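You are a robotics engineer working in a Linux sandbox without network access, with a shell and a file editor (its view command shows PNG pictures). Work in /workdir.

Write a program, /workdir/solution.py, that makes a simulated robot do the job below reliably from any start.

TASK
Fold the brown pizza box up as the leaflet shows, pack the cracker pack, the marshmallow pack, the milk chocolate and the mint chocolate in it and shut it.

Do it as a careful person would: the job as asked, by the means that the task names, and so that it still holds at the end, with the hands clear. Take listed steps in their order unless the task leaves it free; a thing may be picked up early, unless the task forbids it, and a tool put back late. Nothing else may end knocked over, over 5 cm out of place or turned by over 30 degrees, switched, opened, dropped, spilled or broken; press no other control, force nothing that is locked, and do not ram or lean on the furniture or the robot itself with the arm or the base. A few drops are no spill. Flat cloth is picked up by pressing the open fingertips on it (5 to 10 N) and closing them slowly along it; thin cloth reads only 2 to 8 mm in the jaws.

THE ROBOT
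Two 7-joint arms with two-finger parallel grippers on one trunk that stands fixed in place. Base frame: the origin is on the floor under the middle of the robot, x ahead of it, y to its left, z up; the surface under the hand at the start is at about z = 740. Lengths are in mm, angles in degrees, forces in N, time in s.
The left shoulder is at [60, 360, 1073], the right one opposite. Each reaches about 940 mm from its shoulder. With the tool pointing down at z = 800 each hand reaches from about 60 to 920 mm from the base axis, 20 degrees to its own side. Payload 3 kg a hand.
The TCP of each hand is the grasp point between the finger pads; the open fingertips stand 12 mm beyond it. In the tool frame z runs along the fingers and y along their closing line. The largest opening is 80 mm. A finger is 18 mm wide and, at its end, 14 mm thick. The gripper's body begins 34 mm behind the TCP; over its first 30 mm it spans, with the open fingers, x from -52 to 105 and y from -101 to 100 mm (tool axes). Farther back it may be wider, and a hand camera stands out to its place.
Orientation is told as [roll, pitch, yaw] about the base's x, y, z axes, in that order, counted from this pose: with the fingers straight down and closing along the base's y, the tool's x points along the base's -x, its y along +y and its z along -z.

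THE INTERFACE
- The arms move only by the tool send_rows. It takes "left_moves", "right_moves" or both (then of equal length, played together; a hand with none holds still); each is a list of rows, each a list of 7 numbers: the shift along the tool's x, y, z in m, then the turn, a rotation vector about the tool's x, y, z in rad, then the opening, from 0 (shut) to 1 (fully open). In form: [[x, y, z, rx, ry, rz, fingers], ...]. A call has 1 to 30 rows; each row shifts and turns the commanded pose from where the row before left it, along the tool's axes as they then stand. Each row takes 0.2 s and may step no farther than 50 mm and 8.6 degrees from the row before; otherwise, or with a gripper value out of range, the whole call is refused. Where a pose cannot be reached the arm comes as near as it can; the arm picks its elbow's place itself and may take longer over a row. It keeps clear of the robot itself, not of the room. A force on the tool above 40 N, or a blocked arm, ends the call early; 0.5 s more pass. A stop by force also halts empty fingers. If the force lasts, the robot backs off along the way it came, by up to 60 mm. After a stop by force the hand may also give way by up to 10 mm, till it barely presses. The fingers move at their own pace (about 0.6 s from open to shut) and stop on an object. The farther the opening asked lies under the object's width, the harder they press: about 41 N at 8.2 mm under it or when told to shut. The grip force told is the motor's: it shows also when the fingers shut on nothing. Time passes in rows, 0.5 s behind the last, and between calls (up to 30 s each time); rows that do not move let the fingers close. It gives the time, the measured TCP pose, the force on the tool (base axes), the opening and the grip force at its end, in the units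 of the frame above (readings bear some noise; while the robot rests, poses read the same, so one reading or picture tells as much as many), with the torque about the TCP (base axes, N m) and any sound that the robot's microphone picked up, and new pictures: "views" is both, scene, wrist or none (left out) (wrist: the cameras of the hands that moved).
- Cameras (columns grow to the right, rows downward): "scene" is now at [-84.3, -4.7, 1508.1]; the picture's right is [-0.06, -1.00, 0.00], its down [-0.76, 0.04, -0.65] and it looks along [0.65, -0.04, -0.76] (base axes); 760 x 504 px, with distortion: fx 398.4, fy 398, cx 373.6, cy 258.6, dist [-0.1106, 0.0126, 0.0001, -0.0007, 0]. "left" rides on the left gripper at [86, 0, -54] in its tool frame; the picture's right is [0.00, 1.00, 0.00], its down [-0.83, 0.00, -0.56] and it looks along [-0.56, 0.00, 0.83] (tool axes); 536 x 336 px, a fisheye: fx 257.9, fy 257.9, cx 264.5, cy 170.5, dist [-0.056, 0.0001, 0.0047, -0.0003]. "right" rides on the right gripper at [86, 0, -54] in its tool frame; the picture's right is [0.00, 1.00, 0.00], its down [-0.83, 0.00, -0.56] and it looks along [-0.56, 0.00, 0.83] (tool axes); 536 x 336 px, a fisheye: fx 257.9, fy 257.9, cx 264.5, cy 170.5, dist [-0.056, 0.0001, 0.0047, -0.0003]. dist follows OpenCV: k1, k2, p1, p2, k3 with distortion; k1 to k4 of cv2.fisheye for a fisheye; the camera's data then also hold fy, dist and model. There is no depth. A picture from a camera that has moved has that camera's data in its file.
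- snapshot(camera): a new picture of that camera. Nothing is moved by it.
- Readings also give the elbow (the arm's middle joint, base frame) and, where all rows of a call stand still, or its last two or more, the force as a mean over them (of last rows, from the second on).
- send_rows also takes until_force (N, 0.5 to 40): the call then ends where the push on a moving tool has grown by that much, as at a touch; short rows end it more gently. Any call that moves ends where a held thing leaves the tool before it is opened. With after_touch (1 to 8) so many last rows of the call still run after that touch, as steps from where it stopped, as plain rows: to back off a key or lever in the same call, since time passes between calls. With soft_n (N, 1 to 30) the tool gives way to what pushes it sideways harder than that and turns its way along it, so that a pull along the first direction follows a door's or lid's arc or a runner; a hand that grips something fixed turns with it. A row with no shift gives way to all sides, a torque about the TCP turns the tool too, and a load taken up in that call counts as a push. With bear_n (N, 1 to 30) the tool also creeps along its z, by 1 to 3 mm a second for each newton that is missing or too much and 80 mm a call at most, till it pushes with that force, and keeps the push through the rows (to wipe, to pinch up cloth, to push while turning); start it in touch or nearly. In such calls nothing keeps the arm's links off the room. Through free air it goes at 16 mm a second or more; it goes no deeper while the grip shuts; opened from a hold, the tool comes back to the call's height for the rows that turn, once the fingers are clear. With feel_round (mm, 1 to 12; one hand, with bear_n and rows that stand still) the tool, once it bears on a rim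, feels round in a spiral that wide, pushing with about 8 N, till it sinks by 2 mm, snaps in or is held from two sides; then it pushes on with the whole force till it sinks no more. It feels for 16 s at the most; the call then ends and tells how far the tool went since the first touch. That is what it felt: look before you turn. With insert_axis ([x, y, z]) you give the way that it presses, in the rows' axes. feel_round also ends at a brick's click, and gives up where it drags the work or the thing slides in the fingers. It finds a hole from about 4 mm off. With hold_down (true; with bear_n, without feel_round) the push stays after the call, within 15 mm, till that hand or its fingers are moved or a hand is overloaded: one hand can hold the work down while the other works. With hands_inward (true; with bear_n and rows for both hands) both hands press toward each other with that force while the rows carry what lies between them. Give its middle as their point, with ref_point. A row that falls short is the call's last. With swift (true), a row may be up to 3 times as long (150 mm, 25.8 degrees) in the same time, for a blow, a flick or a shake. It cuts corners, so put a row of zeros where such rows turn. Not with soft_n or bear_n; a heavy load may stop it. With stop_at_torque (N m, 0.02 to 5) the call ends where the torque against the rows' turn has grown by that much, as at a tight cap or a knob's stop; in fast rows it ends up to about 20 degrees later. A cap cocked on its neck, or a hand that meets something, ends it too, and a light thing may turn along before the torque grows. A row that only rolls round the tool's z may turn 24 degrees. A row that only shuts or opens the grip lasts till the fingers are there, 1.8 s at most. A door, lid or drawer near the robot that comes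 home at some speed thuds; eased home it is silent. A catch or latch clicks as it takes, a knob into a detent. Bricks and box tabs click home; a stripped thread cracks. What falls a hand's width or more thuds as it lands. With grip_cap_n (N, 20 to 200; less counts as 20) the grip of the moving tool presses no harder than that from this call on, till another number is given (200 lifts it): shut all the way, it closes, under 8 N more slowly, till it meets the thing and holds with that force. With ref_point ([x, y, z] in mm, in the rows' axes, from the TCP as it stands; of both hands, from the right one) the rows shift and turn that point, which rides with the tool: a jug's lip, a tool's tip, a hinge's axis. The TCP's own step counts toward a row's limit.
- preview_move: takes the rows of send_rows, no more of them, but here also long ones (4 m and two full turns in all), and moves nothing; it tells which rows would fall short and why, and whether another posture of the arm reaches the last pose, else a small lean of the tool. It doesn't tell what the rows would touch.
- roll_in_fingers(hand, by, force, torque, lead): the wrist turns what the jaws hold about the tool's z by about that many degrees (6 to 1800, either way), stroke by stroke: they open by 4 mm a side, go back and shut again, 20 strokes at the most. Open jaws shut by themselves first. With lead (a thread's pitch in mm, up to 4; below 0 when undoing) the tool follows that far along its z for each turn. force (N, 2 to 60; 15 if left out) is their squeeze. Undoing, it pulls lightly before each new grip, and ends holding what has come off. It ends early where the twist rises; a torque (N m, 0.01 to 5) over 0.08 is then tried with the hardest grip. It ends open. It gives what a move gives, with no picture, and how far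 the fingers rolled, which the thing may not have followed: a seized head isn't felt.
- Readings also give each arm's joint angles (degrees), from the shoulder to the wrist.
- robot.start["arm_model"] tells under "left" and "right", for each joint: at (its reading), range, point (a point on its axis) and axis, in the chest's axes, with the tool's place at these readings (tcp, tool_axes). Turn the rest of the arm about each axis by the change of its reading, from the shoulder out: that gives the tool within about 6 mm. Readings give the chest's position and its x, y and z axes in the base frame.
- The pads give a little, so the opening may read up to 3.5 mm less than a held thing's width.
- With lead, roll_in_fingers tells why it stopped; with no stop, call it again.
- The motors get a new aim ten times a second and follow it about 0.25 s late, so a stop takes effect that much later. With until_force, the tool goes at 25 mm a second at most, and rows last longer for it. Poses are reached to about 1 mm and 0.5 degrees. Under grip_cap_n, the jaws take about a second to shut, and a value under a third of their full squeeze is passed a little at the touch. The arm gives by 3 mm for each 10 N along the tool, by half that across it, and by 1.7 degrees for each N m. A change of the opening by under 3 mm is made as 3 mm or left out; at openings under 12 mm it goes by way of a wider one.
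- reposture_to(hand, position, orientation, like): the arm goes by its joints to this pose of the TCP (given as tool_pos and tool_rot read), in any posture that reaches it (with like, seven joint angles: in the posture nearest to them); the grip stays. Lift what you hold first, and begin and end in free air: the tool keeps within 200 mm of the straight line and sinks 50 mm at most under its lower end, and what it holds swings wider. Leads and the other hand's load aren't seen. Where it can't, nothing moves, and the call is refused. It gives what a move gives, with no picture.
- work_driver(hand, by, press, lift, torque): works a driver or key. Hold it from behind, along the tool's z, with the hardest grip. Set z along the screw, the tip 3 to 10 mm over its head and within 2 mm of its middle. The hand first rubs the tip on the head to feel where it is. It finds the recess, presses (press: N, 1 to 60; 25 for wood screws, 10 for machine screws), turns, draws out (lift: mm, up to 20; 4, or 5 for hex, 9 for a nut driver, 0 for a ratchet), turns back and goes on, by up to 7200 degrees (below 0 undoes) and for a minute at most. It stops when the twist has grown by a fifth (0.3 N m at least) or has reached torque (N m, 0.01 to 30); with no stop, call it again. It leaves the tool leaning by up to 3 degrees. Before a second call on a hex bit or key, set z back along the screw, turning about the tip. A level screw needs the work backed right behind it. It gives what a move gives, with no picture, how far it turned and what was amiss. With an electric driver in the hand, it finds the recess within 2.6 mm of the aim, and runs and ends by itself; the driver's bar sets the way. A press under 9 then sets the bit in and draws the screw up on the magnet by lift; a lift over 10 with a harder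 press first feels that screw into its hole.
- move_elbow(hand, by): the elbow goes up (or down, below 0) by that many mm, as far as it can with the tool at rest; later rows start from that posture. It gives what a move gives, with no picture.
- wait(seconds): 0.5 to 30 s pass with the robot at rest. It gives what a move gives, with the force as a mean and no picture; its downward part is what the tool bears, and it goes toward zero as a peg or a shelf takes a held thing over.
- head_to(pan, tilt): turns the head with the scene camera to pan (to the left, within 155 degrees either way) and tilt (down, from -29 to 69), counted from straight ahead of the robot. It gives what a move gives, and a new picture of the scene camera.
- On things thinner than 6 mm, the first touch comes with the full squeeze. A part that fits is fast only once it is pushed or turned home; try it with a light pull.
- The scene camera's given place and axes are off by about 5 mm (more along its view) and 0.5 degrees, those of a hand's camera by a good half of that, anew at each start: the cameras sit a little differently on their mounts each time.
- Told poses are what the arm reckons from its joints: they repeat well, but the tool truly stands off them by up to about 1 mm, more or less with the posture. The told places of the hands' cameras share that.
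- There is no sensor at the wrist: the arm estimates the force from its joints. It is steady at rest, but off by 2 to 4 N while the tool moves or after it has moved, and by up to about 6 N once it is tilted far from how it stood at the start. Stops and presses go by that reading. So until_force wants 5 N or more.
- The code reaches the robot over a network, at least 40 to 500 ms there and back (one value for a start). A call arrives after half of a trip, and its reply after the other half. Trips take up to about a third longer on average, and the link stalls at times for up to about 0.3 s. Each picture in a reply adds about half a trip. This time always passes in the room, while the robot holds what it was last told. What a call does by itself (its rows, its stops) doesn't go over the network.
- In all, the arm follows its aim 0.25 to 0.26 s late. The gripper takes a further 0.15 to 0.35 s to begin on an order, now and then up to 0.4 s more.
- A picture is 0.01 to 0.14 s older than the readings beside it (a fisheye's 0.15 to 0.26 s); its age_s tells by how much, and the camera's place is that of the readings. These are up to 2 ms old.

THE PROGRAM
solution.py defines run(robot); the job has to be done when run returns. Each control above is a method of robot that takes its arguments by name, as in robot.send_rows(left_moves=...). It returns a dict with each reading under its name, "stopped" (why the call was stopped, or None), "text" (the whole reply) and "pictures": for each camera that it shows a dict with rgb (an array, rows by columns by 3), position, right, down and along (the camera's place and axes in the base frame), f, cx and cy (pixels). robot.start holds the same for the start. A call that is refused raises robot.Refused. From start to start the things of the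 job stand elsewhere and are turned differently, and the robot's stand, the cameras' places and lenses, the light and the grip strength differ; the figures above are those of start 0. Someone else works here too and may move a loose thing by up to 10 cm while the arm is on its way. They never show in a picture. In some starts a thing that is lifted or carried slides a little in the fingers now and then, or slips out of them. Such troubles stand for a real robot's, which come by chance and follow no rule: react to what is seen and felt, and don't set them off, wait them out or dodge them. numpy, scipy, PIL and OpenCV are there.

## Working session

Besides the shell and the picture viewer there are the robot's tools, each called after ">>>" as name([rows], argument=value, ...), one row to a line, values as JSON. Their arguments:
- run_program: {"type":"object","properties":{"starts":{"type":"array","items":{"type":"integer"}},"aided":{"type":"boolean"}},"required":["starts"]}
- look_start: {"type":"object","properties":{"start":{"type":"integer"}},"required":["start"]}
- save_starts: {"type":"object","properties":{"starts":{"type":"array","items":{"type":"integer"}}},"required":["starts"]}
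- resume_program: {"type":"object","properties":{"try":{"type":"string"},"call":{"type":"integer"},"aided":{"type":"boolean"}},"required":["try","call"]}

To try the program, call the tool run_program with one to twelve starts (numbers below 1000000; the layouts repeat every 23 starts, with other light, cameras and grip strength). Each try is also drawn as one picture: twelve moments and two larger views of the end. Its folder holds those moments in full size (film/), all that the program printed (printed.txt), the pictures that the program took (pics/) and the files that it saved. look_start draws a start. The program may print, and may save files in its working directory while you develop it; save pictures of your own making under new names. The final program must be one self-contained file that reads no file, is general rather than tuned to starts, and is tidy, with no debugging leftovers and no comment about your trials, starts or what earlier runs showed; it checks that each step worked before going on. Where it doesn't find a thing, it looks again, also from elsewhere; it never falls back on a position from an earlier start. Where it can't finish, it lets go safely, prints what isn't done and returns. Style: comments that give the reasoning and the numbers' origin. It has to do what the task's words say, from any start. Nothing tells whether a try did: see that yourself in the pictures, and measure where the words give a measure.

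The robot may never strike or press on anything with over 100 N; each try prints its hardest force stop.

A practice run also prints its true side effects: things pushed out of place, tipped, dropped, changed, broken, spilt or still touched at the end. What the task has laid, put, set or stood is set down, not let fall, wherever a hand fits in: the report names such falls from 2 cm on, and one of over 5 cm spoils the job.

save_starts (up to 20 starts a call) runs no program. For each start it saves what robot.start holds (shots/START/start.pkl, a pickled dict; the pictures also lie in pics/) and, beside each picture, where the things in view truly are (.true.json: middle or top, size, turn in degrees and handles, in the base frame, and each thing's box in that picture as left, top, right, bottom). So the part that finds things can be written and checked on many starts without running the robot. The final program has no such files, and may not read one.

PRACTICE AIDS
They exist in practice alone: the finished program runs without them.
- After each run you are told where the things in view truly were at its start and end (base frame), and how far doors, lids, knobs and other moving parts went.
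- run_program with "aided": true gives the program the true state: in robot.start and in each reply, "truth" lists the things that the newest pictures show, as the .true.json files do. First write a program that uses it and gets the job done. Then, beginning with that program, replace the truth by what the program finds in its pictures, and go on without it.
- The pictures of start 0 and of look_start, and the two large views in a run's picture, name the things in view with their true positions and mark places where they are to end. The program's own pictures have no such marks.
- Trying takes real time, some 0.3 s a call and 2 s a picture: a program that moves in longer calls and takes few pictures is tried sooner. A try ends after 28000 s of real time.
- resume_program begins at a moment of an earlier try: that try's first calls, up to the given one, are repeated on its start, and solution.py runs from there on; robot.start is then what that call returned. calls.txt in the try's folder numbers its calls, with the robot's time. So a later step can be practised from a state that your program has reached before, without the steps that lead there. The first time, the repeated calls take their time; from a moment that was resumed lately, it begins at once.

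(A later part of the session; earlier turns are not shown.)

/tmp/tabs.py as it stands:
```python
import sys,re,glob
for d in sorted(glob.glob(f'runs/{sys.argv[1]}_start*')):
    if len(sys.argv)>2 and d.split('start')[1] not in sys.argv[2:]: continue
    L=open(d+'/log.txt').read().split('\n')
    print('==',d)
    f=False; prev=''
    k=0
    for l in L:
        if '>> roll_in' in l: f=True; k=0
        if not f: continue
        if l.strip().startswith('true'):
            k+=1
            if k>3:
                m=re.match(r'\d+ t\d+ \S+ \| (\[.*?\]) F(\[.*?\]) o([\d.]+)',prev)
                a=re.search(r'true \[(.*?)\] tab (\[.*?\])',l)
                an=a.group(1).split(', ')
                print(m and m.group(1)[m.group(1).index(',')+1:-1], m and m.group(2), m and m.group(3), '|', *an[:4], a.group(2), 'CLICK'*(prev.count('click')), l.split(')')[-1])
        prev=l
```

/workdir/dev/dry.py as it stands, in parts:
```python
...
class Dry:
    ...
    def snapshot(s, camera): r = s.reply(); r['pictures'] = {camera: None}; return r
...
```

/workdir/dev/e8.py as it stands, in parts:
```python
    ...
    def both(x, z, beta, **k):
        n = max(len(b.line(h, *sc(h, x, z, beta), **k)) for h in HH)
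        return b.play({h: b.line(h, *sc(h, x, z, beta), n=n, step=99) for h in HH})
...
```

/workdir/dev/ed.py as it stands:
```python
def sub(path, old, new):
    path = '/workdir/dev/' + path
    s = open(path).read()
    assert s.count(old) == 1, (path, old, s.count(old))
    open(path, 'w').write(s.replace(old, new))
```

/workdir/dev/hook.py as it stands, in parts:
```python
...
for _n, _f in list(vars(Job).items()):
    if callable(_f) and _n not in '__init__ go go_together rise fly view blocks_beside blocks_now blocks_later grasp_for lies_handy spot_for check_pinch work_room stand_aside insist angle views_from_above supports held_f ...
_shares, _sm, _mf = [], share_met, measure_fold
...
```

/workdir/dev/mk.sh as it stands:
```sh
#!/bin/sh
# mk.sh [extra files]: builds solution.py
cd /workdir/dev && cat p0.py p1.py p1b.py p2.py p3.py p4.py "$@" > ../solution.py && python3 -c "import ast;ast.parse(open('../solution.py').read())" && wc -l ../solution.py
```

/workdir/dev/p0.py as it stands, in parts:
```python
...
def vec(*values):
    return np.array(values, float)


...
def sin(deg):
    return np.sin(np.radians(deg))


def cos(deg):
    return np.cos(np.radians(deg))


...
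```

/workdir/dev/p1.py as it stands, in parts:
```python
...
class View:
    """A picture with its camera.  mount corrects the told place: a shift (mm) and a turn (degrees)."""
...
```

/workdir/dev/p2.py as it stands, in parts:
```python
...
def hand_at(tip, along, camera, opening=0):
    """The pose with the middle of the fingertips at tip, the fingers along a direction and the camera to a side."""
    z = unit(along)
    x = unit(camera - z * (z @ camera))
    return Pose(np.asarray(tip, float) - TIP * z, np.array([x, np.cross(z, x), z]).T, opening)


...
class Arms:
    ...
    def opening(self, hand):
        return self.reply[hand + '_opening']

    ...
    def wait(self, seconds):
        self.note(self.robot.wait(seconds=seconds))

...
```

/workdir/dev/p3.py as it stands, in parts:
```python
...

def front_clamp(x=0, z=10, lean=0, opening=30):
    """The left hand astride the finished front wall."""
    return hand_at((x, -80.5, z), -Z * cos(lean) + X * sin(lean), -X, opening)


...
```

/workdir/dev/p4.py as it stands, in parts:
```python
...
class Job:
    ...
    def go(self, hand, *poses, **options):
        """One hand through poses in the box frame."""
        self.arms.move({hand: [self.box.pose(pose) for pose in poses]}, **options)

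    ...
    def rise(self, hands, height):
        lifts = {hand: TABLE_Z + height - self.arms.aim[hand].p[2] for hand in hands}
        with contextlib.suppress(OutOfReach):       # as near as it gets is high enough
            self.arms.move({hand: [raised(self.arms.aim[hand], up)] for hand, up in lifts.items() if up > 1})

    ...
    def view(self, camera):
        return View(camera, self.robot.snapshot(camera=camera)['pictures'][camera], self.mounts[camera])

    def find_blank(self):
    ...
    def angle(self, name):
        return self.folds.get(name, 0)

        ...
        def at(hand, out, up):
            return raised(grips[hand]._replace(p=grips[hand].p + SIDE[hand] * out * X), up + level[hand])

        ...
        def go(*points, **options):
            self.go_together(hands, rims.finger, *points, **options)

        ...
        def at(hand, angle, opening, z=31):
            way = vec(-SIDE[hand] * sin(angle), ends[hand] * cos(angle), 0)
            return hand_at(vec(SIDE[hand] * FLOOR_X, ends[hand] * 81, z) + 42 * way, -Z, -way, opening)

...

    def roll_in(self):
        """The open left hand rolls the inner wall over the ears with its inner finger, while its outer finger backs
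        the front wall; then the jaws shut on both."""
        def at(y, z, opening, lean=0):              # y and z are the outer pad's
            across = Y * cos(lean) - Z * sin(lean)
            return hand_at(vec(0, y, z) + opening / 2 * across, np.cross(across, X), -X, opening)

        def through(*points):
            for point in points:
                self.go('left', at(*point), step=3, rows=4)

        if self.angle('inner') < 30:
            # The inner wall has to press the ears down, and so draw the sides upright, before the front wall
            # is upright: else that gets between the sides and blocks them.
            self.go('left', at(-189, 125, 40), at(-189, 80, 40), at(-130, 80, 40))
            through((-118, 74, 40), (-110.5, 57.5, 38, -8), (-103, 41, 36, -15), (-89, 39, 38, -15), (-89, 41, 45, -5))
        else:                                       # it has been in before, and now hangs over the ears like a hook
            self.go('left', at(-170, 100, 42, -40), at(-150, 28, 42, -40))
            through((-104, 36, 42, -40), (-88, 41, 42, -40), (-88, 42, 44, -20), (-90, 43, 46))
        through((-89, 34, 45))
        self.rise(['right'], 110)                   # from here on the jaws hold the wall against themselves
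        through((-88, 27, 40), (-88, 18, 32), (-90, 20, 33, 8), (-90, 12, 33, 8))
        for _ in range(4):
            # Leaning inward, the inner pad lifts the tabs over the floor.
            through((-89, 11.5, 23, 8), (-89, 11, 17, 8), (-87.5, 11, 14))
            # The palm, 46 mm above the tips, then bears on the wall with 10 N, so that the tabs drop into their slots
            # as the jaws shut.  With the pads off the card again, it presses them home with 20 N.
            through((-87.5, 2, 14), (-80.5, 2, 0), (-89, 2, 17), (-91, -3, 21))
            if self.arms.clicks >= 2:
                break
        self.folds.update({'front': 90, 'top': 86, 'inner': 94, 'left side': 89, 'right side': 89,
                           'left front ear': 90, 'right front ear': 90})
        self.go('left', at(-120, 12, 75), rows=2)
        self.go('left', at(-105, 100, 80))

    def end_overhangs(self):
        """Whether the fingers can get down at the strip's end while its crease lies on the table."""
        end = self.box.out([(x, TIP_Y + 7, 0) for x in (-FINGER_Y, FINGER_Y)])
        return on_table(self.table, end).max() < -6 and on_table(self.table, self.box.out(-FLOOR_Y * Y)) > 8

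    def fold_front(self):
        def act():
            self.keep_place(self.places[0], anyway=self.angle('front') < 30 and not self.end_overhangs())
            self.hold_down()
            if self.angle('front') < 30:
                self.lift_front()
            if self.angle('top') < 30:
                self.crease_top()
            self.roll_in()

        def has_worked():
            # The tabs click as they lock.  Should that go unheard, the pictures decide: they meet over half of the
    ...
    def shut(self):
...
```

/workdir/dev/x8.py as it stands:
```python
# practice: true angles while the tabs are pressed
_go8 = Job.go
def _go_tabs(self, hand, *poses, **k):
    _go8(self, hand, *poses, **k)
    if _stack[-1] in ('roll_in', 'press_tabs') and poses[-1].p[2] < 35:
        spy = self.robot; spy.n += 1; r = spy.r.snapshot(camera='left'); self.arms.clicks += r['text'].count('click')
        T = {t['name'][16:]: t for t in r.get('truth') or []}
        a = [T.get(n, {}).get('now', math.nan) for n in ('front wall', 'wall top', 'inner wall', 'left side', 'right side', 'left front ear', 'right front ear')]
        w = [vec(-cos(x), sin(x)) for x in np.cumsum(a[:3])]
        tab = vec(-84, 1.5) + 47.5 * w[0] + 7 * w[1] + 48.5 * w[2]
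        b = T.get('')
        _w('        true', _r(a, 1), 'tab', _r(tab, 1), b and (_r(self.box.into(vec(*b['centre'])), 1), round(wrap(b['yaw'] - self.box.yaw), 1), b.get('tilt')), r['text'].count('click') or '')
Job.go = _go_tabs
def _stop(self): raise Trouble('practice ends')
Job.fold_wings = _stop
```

>>> run_program(starts=[219,105,107,110], aided=true)

```text
start 219: the program ran to its end; ended at 470 s after 268 calls; force stops 1, the hardest at 53 N; side effects: none; picture: runs/073_start219/film.png
truly, at the start (base frame, mm): brown pizza box middle [554.0, -113.0, 741.0], turned -139.0 degrees; cracker pack middle [813.0, -21.0, 751.0], turned -138.0 degrees; brown pizza box inside top [555.0, -115.0, 743.0], turned -139.0 degrees; marshmallow pack middle [694.0, 20.0, 752.0], turned -173.0 degrees; milk chocolate middle [639.0, 167.0, 748.0], turned -98.0 degrees; mint chocolate middle [547.0, 111.0, 748.0], turned -155.0 degrees; brown pizza box right side middle [476.0, -181.0, 741.0], turned to 0.0 degrees (shut 90.0, open 0.0); brown pizza box right back ear middle [547.0, -262.0, 741.0], turned to 0.0 degrees (shut 90.0, open 0.0); brown pizza box back wall middle [625.0, -195.0, 741.0], turned to -0.0 degrees (shut 90.0, open 0.0); brown pizza box right front ear middle [404.0, -98.0, 741.0], turned to -0.0 degrees (shut 90.0, open 0.0); brown pizza box left front ear middle [559.0, 37.0, 741.0], turned to -0.0 degrees (shut 90.0, open 0.0); brown pizza box right lid wing middle [624.0, -336.0, 741.0], turned to 0.0 degrees (shut 90.0, open 0.0); brown pizza box front wall middle [483.0, -32.0, 741.0], turned to -0.0 degrees (shut 90.0, open 0.0); brown pizza box lid middle [692.0, -273.0, 741.0], turned to 0.0 degrees (shut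 90.0, open 0.0); brown pizza box left side middle [632.0, -46.0, 741.0], turned to 0.0 degrees (shut 90.0, open 0.0); brown pizza box left back ear middle [702.0, -127.0, 741.0], turned to 0.0 degrees (shut 90.0, open 0.0)
truly, at the end (base frame, mm): brown pizza box middle [448.0, -29.0, 742.0], turned -89.0 degrees; cracker pack middle [758.0, 264.0, 751.0], turned -137.0 degrees; brown pizza box inside top [450.0, -29.0, 743.0], turned -89.0 degrees; marshmallow pack middle [766.0, 149.0, 752.0], turned -173.0 degrees; milk chocolate middle [653.0, 185.0, 748.0], turned -108.0 degrees; mint chocolate middle [559.0, 151.0, 748.0], turned -155.0 degrees; brown pizza box right side middle [449.0, -109.0, 766.0], turned to 89.2 degrees (shut 90.0, open 0.0); brown pizza box right back ear middle [532.0, -81.0, 766.0], turned to 83.5 degrees (shut 90.0, open 0.0); leaflet middle [862.0, -431.0, 873.0], turned -135.0 degrees; brown pizza box left side middle [447.0, 50.0, 766.0], turned to 89.2 degrees (shut 90.0, open 0.0)
truly, parts that move: brown pizza box right side turns from 90 (shut) to 0 (open) degrees: 0 at the start, 0 to 139.3 on the way, 89.2 at the end; brown pizza box right back ear turns from 90 (shut) to 0 (open) degrees: 0 at the start, -6.8 to 147.9 on the way, 83.5 at the end; brown pizza box back wall turns from 90 (shut) to 0 (open) degrees: -0 at the start, -1.2 to 1.5 on the way, -0.1 at the end; brown pizza box right front ear turns from 90 (shut) to 0 (open) degrees: -0 at the start, -6.7 to 148.4 on the way, 89.6 at the end; brown pizza box left front ear turns from 90 (shut) to 0 (open) degrees: -0 at the start, -8.5 to 148.4 on the way, 89.6 at the end; brown pizza box right lid wing turns from 90 (shut) to 0 (open) degrees: 0 at the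 start, 0 to 0.1 on the way, 0.1 at the end; brown pizza box front wall turns from 90 (shut) to 0 (open) degrees: -0 at the start, -0 to 91.2 on the way, 89.4 at the end; brown pizza box lid turns from 90 (shut) to 0 (open) degrees: 0 at the start, -0.5 to 0.1 on the way, 0.1 at the end
survey 13 t19; set_out 111 t191; 135 ['push_over'] stopped in row 7 (right hand): the force on the tool passed 
fold_sides 144 t272; fold_ears 178 t341; 237 ['roll_in'] stopped in row 4 (left hand): the held thing left the tool; 
fold_front 264 t459; Stopped at folding the wings: practice ends.  Not done: folding the wings, folding the flap, packing, shutting the lid.
let_go 266 t463;

start 105: the program ran to its end; ended at 463 s after 247 calls; force stops 0; side effects: none; picture: runs/073_start105/film.png
truly, at the start (base frame, mm): brown pizza box middle [542.0, -115.0, 741.0], turned -142.0 degrees; cracker pack middle [821.0, -51.0, 751.0], turned -45.0 degrees; brown pizza box inside top [543.0, -116.0, 743.0], turned -142.0 degrees; marshmallow pack middle [721.0, 11.0, 752.0], turned -46.0 degrees; milk chocolate middle [679.0, 158.0, 748.0], turned -72.0 degrees; mint chocolate middle [565.0, 131.0, 748.0], turned -14.0 degrees; brown pizza box back wall middle [609.0, -200.0, 741.0], turned to -0.0 degrees (shut 90.0, open 0.0); brown pizza box right back ear middle [528.0, -263.0, 741.0], turned to 0.0 degrees (shut 90.0, open 0.0); brown pizza box lid middle [673.0, -280.0, 741.0], turned to 0.0 degrees (shut 90.0, open 0.0); brown pizza box right lid wing middle [602.0, -341.0, 741.0], turned to 0.0 degrees (shut 90.0, open 0.0); brown pizza box right side middle [461.0, -179.0, 741.0], turned to 0.0 degrees (shut 90.0, open 0.0); brown pizza box left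 back ear middle [690.0, -135.0, 741.0], turned to 0.0 degrees (shut 90.0, open 0.0); brown pizza box left lid wing middle [748.0, -225.0, 741.0], turned to 0.0 degrees (shut 90.0, open 0.0); brown pizza box left side middle [623.0, -51.0, 741.0], turned to 0.0 degrees (shut 90.0, open 0.0); brown pizza box lid flap middle [734.0, -358.0, 741.0], turned to 0.0 degrees (shut 90.0, open 0.0); brown pizza box front wall middle [475.0, -30.0, 741.0], turned to -0.0 degrees (shut 90.0, open 0.0)
truly, at the end (base frame, mm): brown pizza box middle [447.0, -34.0, 742.0], turned -89.0 degrees; cracker pack middle [602.0, 208.0, 751.0], turned 44.0 degrees; brown pizza box inside top [449.0, -34.0, 743.0], turned -89.0 degrees; marshmallow pack middle [789.0, 134.0, 752.0], turned -46.0 degrees; milk chocolate middle [679.0, 158.0, 748.0], turned -72.0 degrees; mint chocolate middle [740.0, 238.0, 748.0], turned -14.0 degrees; brown pizza box right side middle [449.0, -114.0, 766.0], turned to 89.2 degrees (shut 90.0, open 0.0); brown pizza box right back ear middle [532.0, -85.0, 766.0], turned to 83.7 degrees (shut 90.0, open 0.0); brown pizza box left side middle [446.0, 45.0, 766.0], turned to 89.2 degrees (shut 90.0, open 0.0)
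truly, parts that move: brown pizza box back wall turns from 90 (shut) to 0 (open) degrees: -0 at the start, -1.1 to 1.1 on the way, -0.1 at the end; brown pizza box right back ear turns from 90 (shut) to 0 (open) degrees: 0 at the start, -9.1 to 148 on the way, 83.7 at the end; brown pizza box lid turns from 90 (shut) to 0 (open) degrees: 0 at the start, -0.1 to 0.2 on the way, 0.1 at the end; brown pizza box right lid wing turns from 90 (shut) to 0 (open) degrees: 0 at the start, 0 to 0.2 on the way, 0.2 at the end; brown pizza box right side turns from 90 (shut) to 0 (open) degrees: 0 at the start, 0 to 140.5 on the way, 89.2 at the end; brown pizza box left back ear turns from 90 (shut) to 0 (open) degrees: 0 at the start, -10.4 to 148.1 on the way, 86.7 at the end; brown pizza box left lid wing turns from 90 (shut) to 0 (open) degrees: 0 at the start, 0 to 0.1 on the way, 0.1 at the end; brown pizza box left side turns from 90 (shut) to 0 (open) degrees: 0 at the start, 0 to 141.1 on the way, 89.2 at the end
survey 13 t21; 93 reposture_to REFUSED it found no way there; nothing moved
set_out 114 t200; fold_sides 145 t282; fold_ears 179 t352; 218 ['roll_in'] stopped in row 1 (left hand): the held thing left the tool; 
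fold_front 243 t452; Stopped at folding the wings: practice ends.  Not done: folding the wings, folding the flap, packing, shutting the lid.
let_go 245 t455;

start 107: the program ran to its end; ended at 401 s after 220 calls; force stops 1, the hardest at 43 N; side effects: none; picture: runs/073_start107/film.png
truly, at the start (base frame, mm): brown pizza box middle [518.0, -94.0, 741.0], turned -110.0 degrees; cracker pack middle [852.0, 61.0, 751.0], turned 169.0 degrees; brown pizza box inside top [520.0, -95.0, 743.0], turned -110.0 degrees; marshmallow pack middle [705.0, 227.0, 752.0], turned -7.0 degrees; milk chocolate middle [610.0, 123.0, 748.0], turned -18.0 degrees; mint chocolate middle [694.0, 71.0, 748.0], turned 69.0 degrees; brown pizza box right back ear middle [584.0, -228.0, 741.0], turned to 0.0 degrees (shut 90.0, open 0.0); brown pizza box right lid wing middle [688.0, -255.0, 741.0], turned to 0.0 degrees (shut 90.0, open 0.0); brown pizza box back wall middle [620.0, -131.0, 741.0], turned to -0.0 degrees (shut 90.0, open 0.0); brown pizza box lid middle [717.0, -167.0, 741.0], turned to 0.0 degrees (shut 90.0, open 0.0); brown pizza box right side middle [483.0, -191.0, 741.0], turned to 0.0 degrees (shut 90.0, open 0.0); brown pizza box lid flap middle [809.0, -200.0, 741.0], turned to 0.0 degrees (shut 90.0, open 0.0); brown pizza box left front ear middle [450.0, 40.0, 741.0], turned to -0.0 degrees (shut 90.0, open 0.0); brown pizza box left lid wing middle [751.0, -80.0, 741.0], turned to 0.0 degrees (shut 90.0, open 0.0); brown pizza box left side middle [553.0, 3.0, 741.0], turned to 0.0 degrees (shut 90.0, open 0.0); brown pizza box left back ear middle [654.0, -35.0, 741.0], turned to 0.0 degrees (shut 90.0, open 0.0)
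truly, at the end (base frame, mm): brown pizza box middle [499.0, -112.0, 742.0], turned -85.0 degrees; cracker pack middle [820.0, 302.0, 751.0], turned 169.0 degrees; brown pizza box inside top [501.0, -112.0, 743.0], turned -85.0 degrees; marshmallow pack middle [707.0, 231.0, 752.0], turned -7.0 degrees; milk chocolate middle [610.0, 123.0, 748.0], turned -18.0 degrees; mint chocolate middle [707.0, 126.0, 748.0], turned 70.0 degrees; brown pizza box right side middle [506.0, -191.0, 766.0], turned to 89.1 degrees (shut 90.0, open 0.0); brown pizza box wall top middle [418.0, -118.0, 790.0], turned to 87.7 degrees (shut 90.0, open 0.0); brown pizza box right back ear middle [587.0, -157.0, 766.0], turned to 83.7 degrees (shut 90.0, open 0.0); brown pizza box inner wall middle [422.0, -118.0, 766.0], turned to 91.5 degrees (shut 90.0, open 0.0); brown pizza box front wall middle [415.0, -119.0, 766.0], turned to 89.4 degrees (shut 90.0, open 0.0); brown pizza box back wall middle [607.0, -103.0, 742.0], turned to -0.2 degrees (shut 90.0, open 0.0); brown pizza box right lid wing middle [721.0, -187.0, 742.0], turned to 0.1 degrees (shut 90.0, open 0.0)
truly, parts that move: brown pizza box right back ear turns from 90 (shut) to 0 (open) degrees: 0 at the start, -5 to 147.8 on the way, 83.7 at the end; brown pizza box right lid wing turns from 90 (shut) to 0 (open) degrees: 0 at the start, 0 to 0.1 on the way, 0.1 at the end; brown pizza box back wall turns from 90 (shut) to 0 (open) degrees: -0 at the start, -1.2 to 1.2 on the way, -0.2 at the end; brown pizza box lid turns from 90 (shut) to 0 (open) degrees: 0 at the start, -0.2 to 0.1 on the way, 0.1 at the end; brown pizza box right side turns from 90 (shut) to 0 (open) degrees: 0 at the start, 0 to 138 on the way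, 89.1 at the end; brown pizza box lid flap turns from 90 (shut) to 0 (open) degrees: 0 at the start, 0 to 0 on the way, 0 at the end; brown pizza box left front ear turns from 90 (shut) to 0 (open) degrees: -0 at the start, -6.5 to 147.9 on the way, 89.6 at the end; brown pizza box left lid wing turns from 90 (shut) to 0 (open) degrees: 0 at the start, 0 to 0.1 on the way, 0.1 at the end
survey 13 t21; set_out 79 t129; 103 ['push_over'] stopped in row 7 (right hand): the force on the tool passed 
fold_sides 112 t212; fold_ears 146 t284; 183 ['roll_in'] stopped in row 3 (left hand): the held thing left the tool; 
fold_front 210 t386; Stopped at folding the wings: practice ends.  Not done: folding the wings, folding the flap, packing, shutting the lid.
let_go 212 t390; 213 reposture_to REFUSED it found no way there; nothing moved
217 reposture_to REFUSED it found no way there; nothing moved

start 110: the program ran to its end; ended at 393 s after 214 calls; force stops 0; side effects: none; picture: runs/073_start110/film.png
truly, at the start (base frame, mm): brown pizza box middle [520.0, -98.0, 741.0], turned -119.0 degrees; cracker pack middle [846.0, -132.0, 751.0], turned 85.0 degrees; brown pizza box inside top [522.0, -99.0, 743.0], turned -119.0 degrees; marshmallow pack middle [788.0, 67.0, 752.0], turned 109.0 degrees; milk chocolate middle [681.0, 112.0, 748.0], turned -134.0 degrees; mint chocolate middle [764.0, 191.0, 748.0], turned 143.0 degrees; brown pizza box lid middle [705.0, -201.0, 741.0], turned to 0.0 degrees (shut 90.0, open 0.0); brown pizza box right lid wing middle [662.0, -284.0, 741.0], turned to 0.0 degrees (shut 90.0, open 0.0); brown pizza box back wall middle [615.0, -151.0, 741.0], turned to -0.0 degrees (shut 90.0, open 0.0); brown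 pizza box right back ear middle [564.0, -240.0, 741.0], turned to 0.0 degrees (shut 90.0, open 0.0); brown pizza box left lid wing middle [753.0, -121.0, 741.0], turned to 0.0 degrees (shut 90.0, open 0.0); brown pizza box lid flap middle [790.0, -249.0, 741.0], turned to 0.0 degrees (shut 90.0, open 0.0); brown pizza box left back ear middle [664.0, -61.0, 741.0], turned to 0.0 degrees (shut 90.0, open 0.0); brown pizza box right side middle [470.0, -188.0, 741.0], turned to 0.0 degrees (shut 90.0, open 0.0); brown pizza box left front ear middle [475.0, 46.0, 741.0], turned to -0.0 degrees (shut 90.0, open 0.0); brown pizza box left side middle [571.0, -8.0, 741.0], turned to 0.0 degrees (shut 90.0, open 0.0)
truly, at the end (base frame, mm): brown pizza box middle [475.0, -77.0, 742.0], turned -90.0 degrees; cracker pack middle [675.0, 198.0, 751.0], turned 47.0 degrees; brown pizza box inside top [477.0, -77.0, 743.0], turned -90.0 degrees; marshmallow pack middle [772.0, 102.0, 752.0], turned 139.0 degrees; milk chocolate middle [594.0, 116.0, 748.0], turned -133.0 degrees; mint chocolate middle [764.0, 191.0, 748.0], turned 143.0 degrees; brown pizza box right side middle [475.0, -157.0, 766.0], turned to 89.1 degrees (shut 90.0, open 0.0); brown pizza box right back ear middle [559.0, -130.0, 766.0], turned to 83.5 degrees (shut 90.0, open 0.0); brown pizza box wall top middle [394.0, -77.0, 790.0], turned to 87.6 degrees (shut 90.0, open 0.0); brown pizza box inner wall middle [398.0, -77.0, 766.0], turned to 91.5 degrees (shut 90.0, open 0.0); brown pizza box front wall middle [391.0, -77.0, 766.0], turned to 89.4 degrees (shut 90.0, open 0.0); brown pizza box right lid wing middle [689.0, -171.0, 742.0], turned to 0.2 degrees (shut 90.0, open 0.0)
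truly, parts that move: brown pizza box lid turns from 90 (shut) to 0 (open) degrees: 0 at the start, 0 to 0.2 on the way, 0.1 at the end; brown pizza box right lid wing turns from 90 (shut) to 0 (open) degrees: 0 at the start, 0 to 0.2 on the way, 0.2 at the end; brown pizza box back wall turns from 90 (shut) to 0 (open) degrees: -0 at the start, -1.2 to 1.6 on the way, -0.1 at the end; brown pizza box right back ear turns from 90 (shut) to 0 (open) degrees: 0 at the start, -9.8 to 148.1 on the way, 83.5 at the end; brown pizza box left lid wing turns from 90 (shut) to 0 (open) degrees: 0 at the start, 0 to 0.3 on the way, 0.3 at the end; brown pizza box lid flap turns from 90 (shut) to 0 (open) degrees: 0 at the start, 0 to 0.1 on the way, 0.1 at the end; brown pizza box left back ear turns from 90 (shut) to 0 (open) degrees: 0 at the start, -8.6 to 148 on the way, 86.5 at the end; brown pizza box right side turns from 90 (shut) to 0 (open) degrees: 0 at the start, 0 to 140.8 on the way, 89.1 at the end
survey 13 t20; set_out 81 t136; fold_sides 112 t214; fold_ears 146 t282; 183 ['roll_in'] stopped in row 4 (left hand): the held thing left the tool; 
fold_front 210 t383; Stopped at folding the wings: practice ends.  Not done: folding the wings, folding the flap, packing, shutting the lid.
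let_go 212 t386;
```

```bash
cd /workdir; python3 /tmp/tabs.py 073
```

```text
== runs/073_start105
 -76, 23 [0, 1, 2] 25.5 | 89.6 88.2 73.1 89.1 [-61.5, 3.4]   
 -78, 23 [0, 4, 4] 19.3 | 90.5 73.8 94.8 88.6 [-67.7, 3.3]   
 -81, 23 [-1, 0, 1] 14.5 | 89.3 71.8 101.0 88.2 [-71.3, 3.2]   
 -80, 18 [-2, 2, 12] 13.6 | 89.5 81.2 97.9 88.8 [-76.3, 1.6] CLICKCLICK  
 -80, 18 [-1, 2, 11] 9.2 | 89.6 82.2 98.3 88.8 [-77.5, 1.5]   
 -80, 18 [-4, 1, 13] 9.2 | 89.6 82.2 98.3 88.8 [-77.5, 1.5]   
 -80, 18 [-3, 1, 12] 9.2 | 89.6 82.2 98.3 88.8 [-77.5, 1.5]   
 -80, 18 [-3, 0, 15] 9.2 | 89.6 82.2 98.3 88.8 [-77.5, 1.5]   
 -80, 18 [-1, 1, 13] 9.2 | 89.6 82.3 98.3 88.8 [-77.6, 1.5]   
 -80, 18 [0, 1, 1] 17.0 | 89.5 82.4 96.7 88.8 [-76.3, 1.5]   
 -79, 17 [-4, 1, 21] 21.2 | 89.7 89.3 89.8 89.2 [-76.2, 0.6]   
 -82, 24 [1, 1, -2] 75.2 | 89.4 89.4 89.8 89.2 [-76.3, 0.7]   
== runs/073_start107
 -77, 23 [0, 1, 2] 24.8 | 90.5 84.3 77.7 89.0 [-62.0, 3.4]   
 -79, 23 [0, 2, 2] 18.8 | 90.5 72.4 97.4 88.5 [-68.7, 3.2]   
 -80, 23 [0, -1, -1] 15.2 | 89.7 70.0 107.5 88.3 [-75.3, 3.0]   
 -80, 18 [-3, -2, 11] 15.2 | 89.7 70.4 107.1 88.3 [-75.3, 2.9]   
 -80, 18 [-1, -1, 10] 8.8 | 90.0 72.7 107.5 88.4 [-77.5, 2.6]   
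 -80, 18 [-1, -1, 11] 8.8 | 89.9 72.8 107.4 88.5 [-77.5, 2.6]   
 -80, 18 [-4, -1, 12] 9.2 | 89.9 73.2 107.1 88.5 [-77.6, 2.5]   
 -80, 18 [1, -1, 9] 9.2 | 89.9 73.5 106.7 88.5 [-77.5, 2.5]   
 -80, 18 [2, -1, 8] 9.2 | 89.9 73.9 106.4 88.5 [-77.5, 2.5]   
 -80, 18 [1, -1, 0] 17.2 | 89.6 76.1 102.8 88.6 [-76.3, 2.2]   
 -80, 17 [-2, -1, 16] 21.2 | 89.6 85.7 93.4 89.0 [-76.3, 1.1] CLICKCLICK  
 -82, 24 [1, 0, -2] 75.2 | 89.4 87.7 91.5 89.1 [-76.3, 0.9]   
== runs/073_start110
 -76, 23 [2, 2, 3] 26.9 | 90.3 91.0 68.1 89.4 [-59.7, 3.4]   
 -78, 24 [1, 1, 3] 21.0 | 90.5 76.5 90.0 88.7 [-65.9, 3.3]   
 -80, 23 [2, 0, 1] 14.7 | 89.2 72.2 100.3 88.2 [-71.0, 3.2]   
 -80, 19 [-1, -2, 12] 15.4 | 89.2 72.2 100.3 88.2 [-71.0, 3.2]   
 -81, 19 [0, -1, 12] 9.1 | 89.9 73.3 107.0 88.5 [-77.6, 2.5]   
 -81, 19 [0, -1, 12] 9.1 | 89.8 73.5 106.7 88.5 [-77.5, 2.5]   
 -81, 19 [0, -1, 12] 9.1 | 89.8 73.6 106.7 88.5 [-77.5, 2.5]   
 -81, 19 [0, -1, 12] 9.1 | 89.8 73.6 106.6 88.5 [-77.5, 2.5]   
 -81, 19 [0, -1, 12] 9.1 | 89.8 73.7 106.5 88.5 [-77.5, 2.5]   
 -81, 19 [1, 0, 2] 17.1 | 89.6 75.3 103.5 88.5 [-76.2, 2.3]   
 -79, 17 [-3, -2, 20] 21.0 | 90.5 86.9 92.2 89.1 [-76.3, 0.8] CLICKCLICK  
 -82, 24 [1, 0, 1] 74.9 | 89.4 87.6 91.5 89.1 [-76.2, 0.9]   
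== runs/073_start219
 -76, 23 [1, 1, 4] 28.0 | 90.0 96.0 61.5 89.9 [-58.5, 3.5]   
 -79, 24 [0, 1, 7] 21.1 | 90.5 76.7 89.7 88.7 [-65.8, 3.3]   
 -82, 23 [0, 1, 1] 15.7 | 89.1 73.7 97.5 88.3 [-69.9, 3.3]   
 -81, 19 [-2, -2, 12] 16.1 | 89.1 73.4 98.1 88.3 [-70.1, 3.3]   
 -81, 19 [0, -1, 12] 14.8 | 89.2 72.2 100.5 88.3 [-71.2, 3.2]   
 -81, 19 [0, -2, 12] 14.7 | 89.2 72.0 100.9 88.2 [-71.4, 3.2]   
 -81, 19 [-1, -2, 14] 14.6 | 89.3 71.8 101.3 88.2 [-71.5, 3.2]   
 -81, 19 [-1, -2, 11] 14.3 | 89.3 71.5 101.8 88.2 [-71.7, 3.2]   
 -81, 19 [-1, -2, 12] 14.0 | 89.3 71.3 102.3 88.2 [-72.0, 3.2]   
 -81, 19 [0, 0, 2] 16.9 | 89.3 71.2 102.4 88.2 [-72.0, 3.2]   
 -81, 19 [-5, -4, 26] 20.9 | 89.3 72.3 101.1 88.3 [-71.8, 3.1]   
 -76, 22 [1, 1, 1] 23.0 | 88.6 74.8 91.6 88.2 [-65.9, 4.1]   
 -79, 22 [1, 1, 2] 18.8 | 89.0 73.9 97.0 88.2 [-69.6, 3.3]   
 -80, 24 [0, 0, 1] 13.4 | 89.6 76.4 102.5 88.5 [-76.3, 2.2]   
 -80, 18 [-2, 1, 9] 13.4 | 89.5 81.0 98.1 88.8 [-76.3, 1.7] CLICKCLICK  
 -80, 17 [1, 0, 10] 9.2 | 89.6 81.9 98.6 88.8 [-77.5, 1.5]   
 -80, 17 [0, 0, 12] 9.2 | 89.6 81.9 98.6 88.8 [-77.5, 1.5]   
 -80, 17 [-1, 0, 12] 9.2 | 89.6 81.9 98.6 88.8 [-77.5, 1.5]   
 -80, 17 [0, 0, 11] 9.2 | 89.6 81.9 98.6 88.8 [-77.5, 1.5]   
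 -80, 17 [2, 1, 7] 9.2 | 89.6 81.9 98.6 88.8 [-77.5, 1.5]   
 -80, 18 [1, 0, 2] 17.2 | 89.5 81.9 97.1 88.8 [-76.2, 1.6]   
 -79, 17 [-3, -1, 21] 21.1 | 90.5 88.2 90.9 89.2 [-76.2, 0.7]   
 -82, 25 [0, 0, 0] 75.0 | 89.4 88.4 90.7 89.2 [-76.2, 0.8]   
```

```bash
cd /workdir/dev; python3 - <<'E'
from ed import sub
sub('p4.py', '''        def at(y, z, opening, lean=0):              # y and z are the outer pad's
            across = Y * cos(lean) - Z * sin(lean)
            return hand_at(vec(0, y, z) + opening / 2 * across, np.cross(across, X), -X, opening)

        def through(*points):
            for point in points:
                self.go('left', at(*point), step=3, rows=4)

        if self.angle('inner') < 30:
            # The inner wall has to press the ears down, and so draw the sides upright, before the front wall
            # is upright: else that gets between the sides and blocks them.
            self.go('left', at(-189, 125, 40), at(-189, 80, 40), at(-130, 80, 40))
            through((-118, 74, 40), (-110.5, 57.5, 38, -8), (-103, 41, 36, -15), (-89, 39, 38, -15), (-89, 41, 45, -5))
        else:                                       # it has been in before, and now hangs over the ears like a hook
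            self.go('left', at(-170, 100, 42, -40), at(-150, 28, 42, -40))
            through((-104, 36, 42, -40), (-88, 41, 42, -40), (-88, 42, 44, -20), (-90, 43, 46))
        through((-89, 34, 45))
        self.rise(['right'], 110)                   # from here on the jaws hold the wall against themselves
        through((-88, 27, 40), (-88, 18, 32), (-90, 20, 33, 8), (-90, 12, 33, 8))
        for _ in range(4):
            # Leaning inward, the inner pad lifts the tabs over the floor.
            through((-89, 11.5, 23, 8), (-89, 11, 17, 8), (-87.5, 11, 14))
            # The palm, 46 mm above the tips, then bears on the wall with 10 N, so that the tabs drop into their slots
            # as the jaws shut.  With the pads off the card again, it presses them home with 20 N.
            through((-87.5, 2, 14), (-80.5, 2, 0), (-89, 2, 17), (-91, -3, 21))
            if self.arms.clicks >= 2:
                break
        self.folds.update({'front': 90, 'top': 86, 'inner': 94, 'left side': 89, 'right side': 89,
                           'left front ear': 90, 'right front ear': 90})
        self.go('left', at(-120, 12, 75), rows=2)
        self.go('left', at(-105, 100, 80))
''', '''        if self.angle('inner') < 30:
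            # The inner wall has to press the ears down, and so draw the sides upright, before the front wall
            # is upright: else that gets between the sides and blocks them.
            self.go('left', astride(-189, 125, 40), astride(-189, 80, 40), astride(-130, 80, 40))
            self.edge_along((-118, 74, 40), (-110.5, 57.5, 38, -8), (-103, 41, 36, -15), (-89, 39, 38, -15), (-89, 41, 45, -5))
        else:                                       # it has been in before, and now hangs over the ears like a hook
            self.go('left', astride(-170, 100, 42, -40), astride(-150, 28, 42, -40))
            self.edge_along((-104, 36, 42, -40), (-88, 41, 42, -40), (-88, 42, 44, -20), (-90, 43, 46))
        self.edge_along((-89, 34, 45))
        self.rise(['right'], 110)                   # from here on the jaws hold the wall against themselves
        self.edge_along((-88, 27, 40), (-88, 18, 32), (-90, 20, 33, 8), (-90, 12, 33, 8))

    def press_tabs(self):
        """Works the inner wall's two tabs into their slots, till both have clicked."""
        for _ in range(10):
            # Leaning inward, the inner pad lifts the tabs over the floor.
            self.edge_along((-89, 11.5, 23, 8), (-89, 11, 17, 8), (-87.5, 11, 14))
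            # The palm, 46 mm above the tips, then bears on the wall with 10 N, so that the tabs drop as the jaws shut.
            # If they stick on the floor short of their slots, it eases off till the jaws have come down to three layers.
            self.edge_along((-87.5, 2, 14))
            for z in (2, 4, 6, 8):
                self.edge_along((-80.5, z, 0))
                if self.arms.opening('left') < 10:
                    break
            # The wall only creeps down between the pads.  With these off the card, the palm presses it home with 20 N.
            self.edge_along((-80.5, 0, 0))
            self.arms.wait(3)
            self.edge_along((-84.5, 0, 8), (-89, 1, 17), (-91, -3, 21))
            if self.arms.clicks >= 2:
                break
        self.folds.update({'front': 90, 'top': 86, 'inner': 94, 'left side': 89, 'right side': 89,
                           'left front ear': 90, 'right front ear': 90})
        self.go('left', astride(-120, 12, 75), rows=2)
        self.go('left', astride(-105, 100, 80))
''')
sub('p4.py', '''    def roll_in(self):
        """The open left hand rolls the inner wall over the ears with its inner finger, while its outer finger backs
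        the front wall; then the jaws shut on both."""
''', '''    def edge_along(self, *points):
        """The left hand, astride the front wall, goes slowly through these points; the jaws settle at each."""
        for point in points:
            self.go('left', astride(*point), step=3, rows=4)

    def roll_in(self):
        """The open left hand rolls the inner wall over the ears with its inner finger, while its outer finger backs
        the front wall."""
''')
sub('p4.py', '''            self.roll_in()
''', '''            self.roll_in()
            self.press_tabs()
''')
sub('p3.py', '''def front_clamp(x=0''', '''def astride(y, z, opening, lean=0):
    """The left hand over the front wall, with the tip of its outer pad at y and z; the inner finger is lower by lean."""
    across = Y * cos(lean) - Z * sin(lean)
    return hand_at(vec(0, y, z) + opening / 2 * across, np.cross(across, X), -X, opening)


def front_clamp(x=0''')
sub('p4.py', '''        return View(camera, self.robot.snapshot(camera=camera)['pictures'][camera], self.mounts[camera])
''', '''        return View(camera, self.robot.snapshot(camera=camera)['pictures'][camera], self.mounts[camera])
''')
E
sed -i "s/if _stack\[-1\] in ('roll_in', 'press_tabs') and/if {'roll_in', 'press_tabs'} \& set(_stack) and/" x8.py
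sed -i "s/set_box gap flat_in'/set_box gap flat_in edge_along'/" hook.py
grep -n "def hand_at" -A8 p*.py; ./mk.sh hook.py x8.py
```

```text
p2.py:23:def hand_at(tip, along, camera, opening=0):
p2.py-24-    """The pose with the middle of the fingertips at tip, the fingers along a direction and the camera to a side."""
p2.py-25-    z = unit(along)
p2.py-26-    x = unit(camera - z * (z @ camera))
p2.py-27-    return Pose(np.asarray(tip, float) - TIP * z, np.array([x, np.cross(z, x), z]).T, opening)
p2.py-28-
p2.py-29-
p2.py-30-def corner_at(point, outward, lean=0, camera=1):
p2.py-31-    """Shut fingers whose lower edge is at the point, ready to push against outward.  The hand leans outward by
--
p2_047.py:19:def hand_at(tip, along, camera, opening=0):
p2_047.py-20-    """The pose with the middle of the fingertips at tip, the fingers along a direction and the camera to a side."""
p2_047.py-21-    z = unit(along)
p2_047.py-22-    x = unit(camera - z * (z @ camera))
p2_047.py-23-    return Pose(np.asarray(tip, float) - TIP * z, np.array([x, np.cross(z, x), z]).T, opening)
p2_047.py-24-
p2_047.py-25-
p2_047.py-26-def corner_at(point, outward, lean=0, camera=1):
p2_047.py-27-    """Shut fingers whose lower edge is at the point, ready to push against outward.  The hand leans outward by
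--
p2_069.py:23:def hand_at(tip, along, camera, opening=0):
p2_069.py-24-    """The pose with the middle of the fingertips at tip, the fingers along a direction and the camera to a side."""
p2_069.py-25-    z = unit(along)
p2_069.py-26-    x = unit(camera - z * (z @ camera))
p2_069.py-27-    return Pose(np.asarray(tip, float) - TIP * z, np.array([x, np.cross(z, x), z]).T, opening)
p2_069.py-28-
p2_069.py-29-
p2_069.py-30-def corner_at(point, outward, lean=0, camera=1):
p2_069.py-31-    """Shut fingers whose lower edge is at the point, ready to push against outward.  The hand leans outward by
2034 ../solution.py
```

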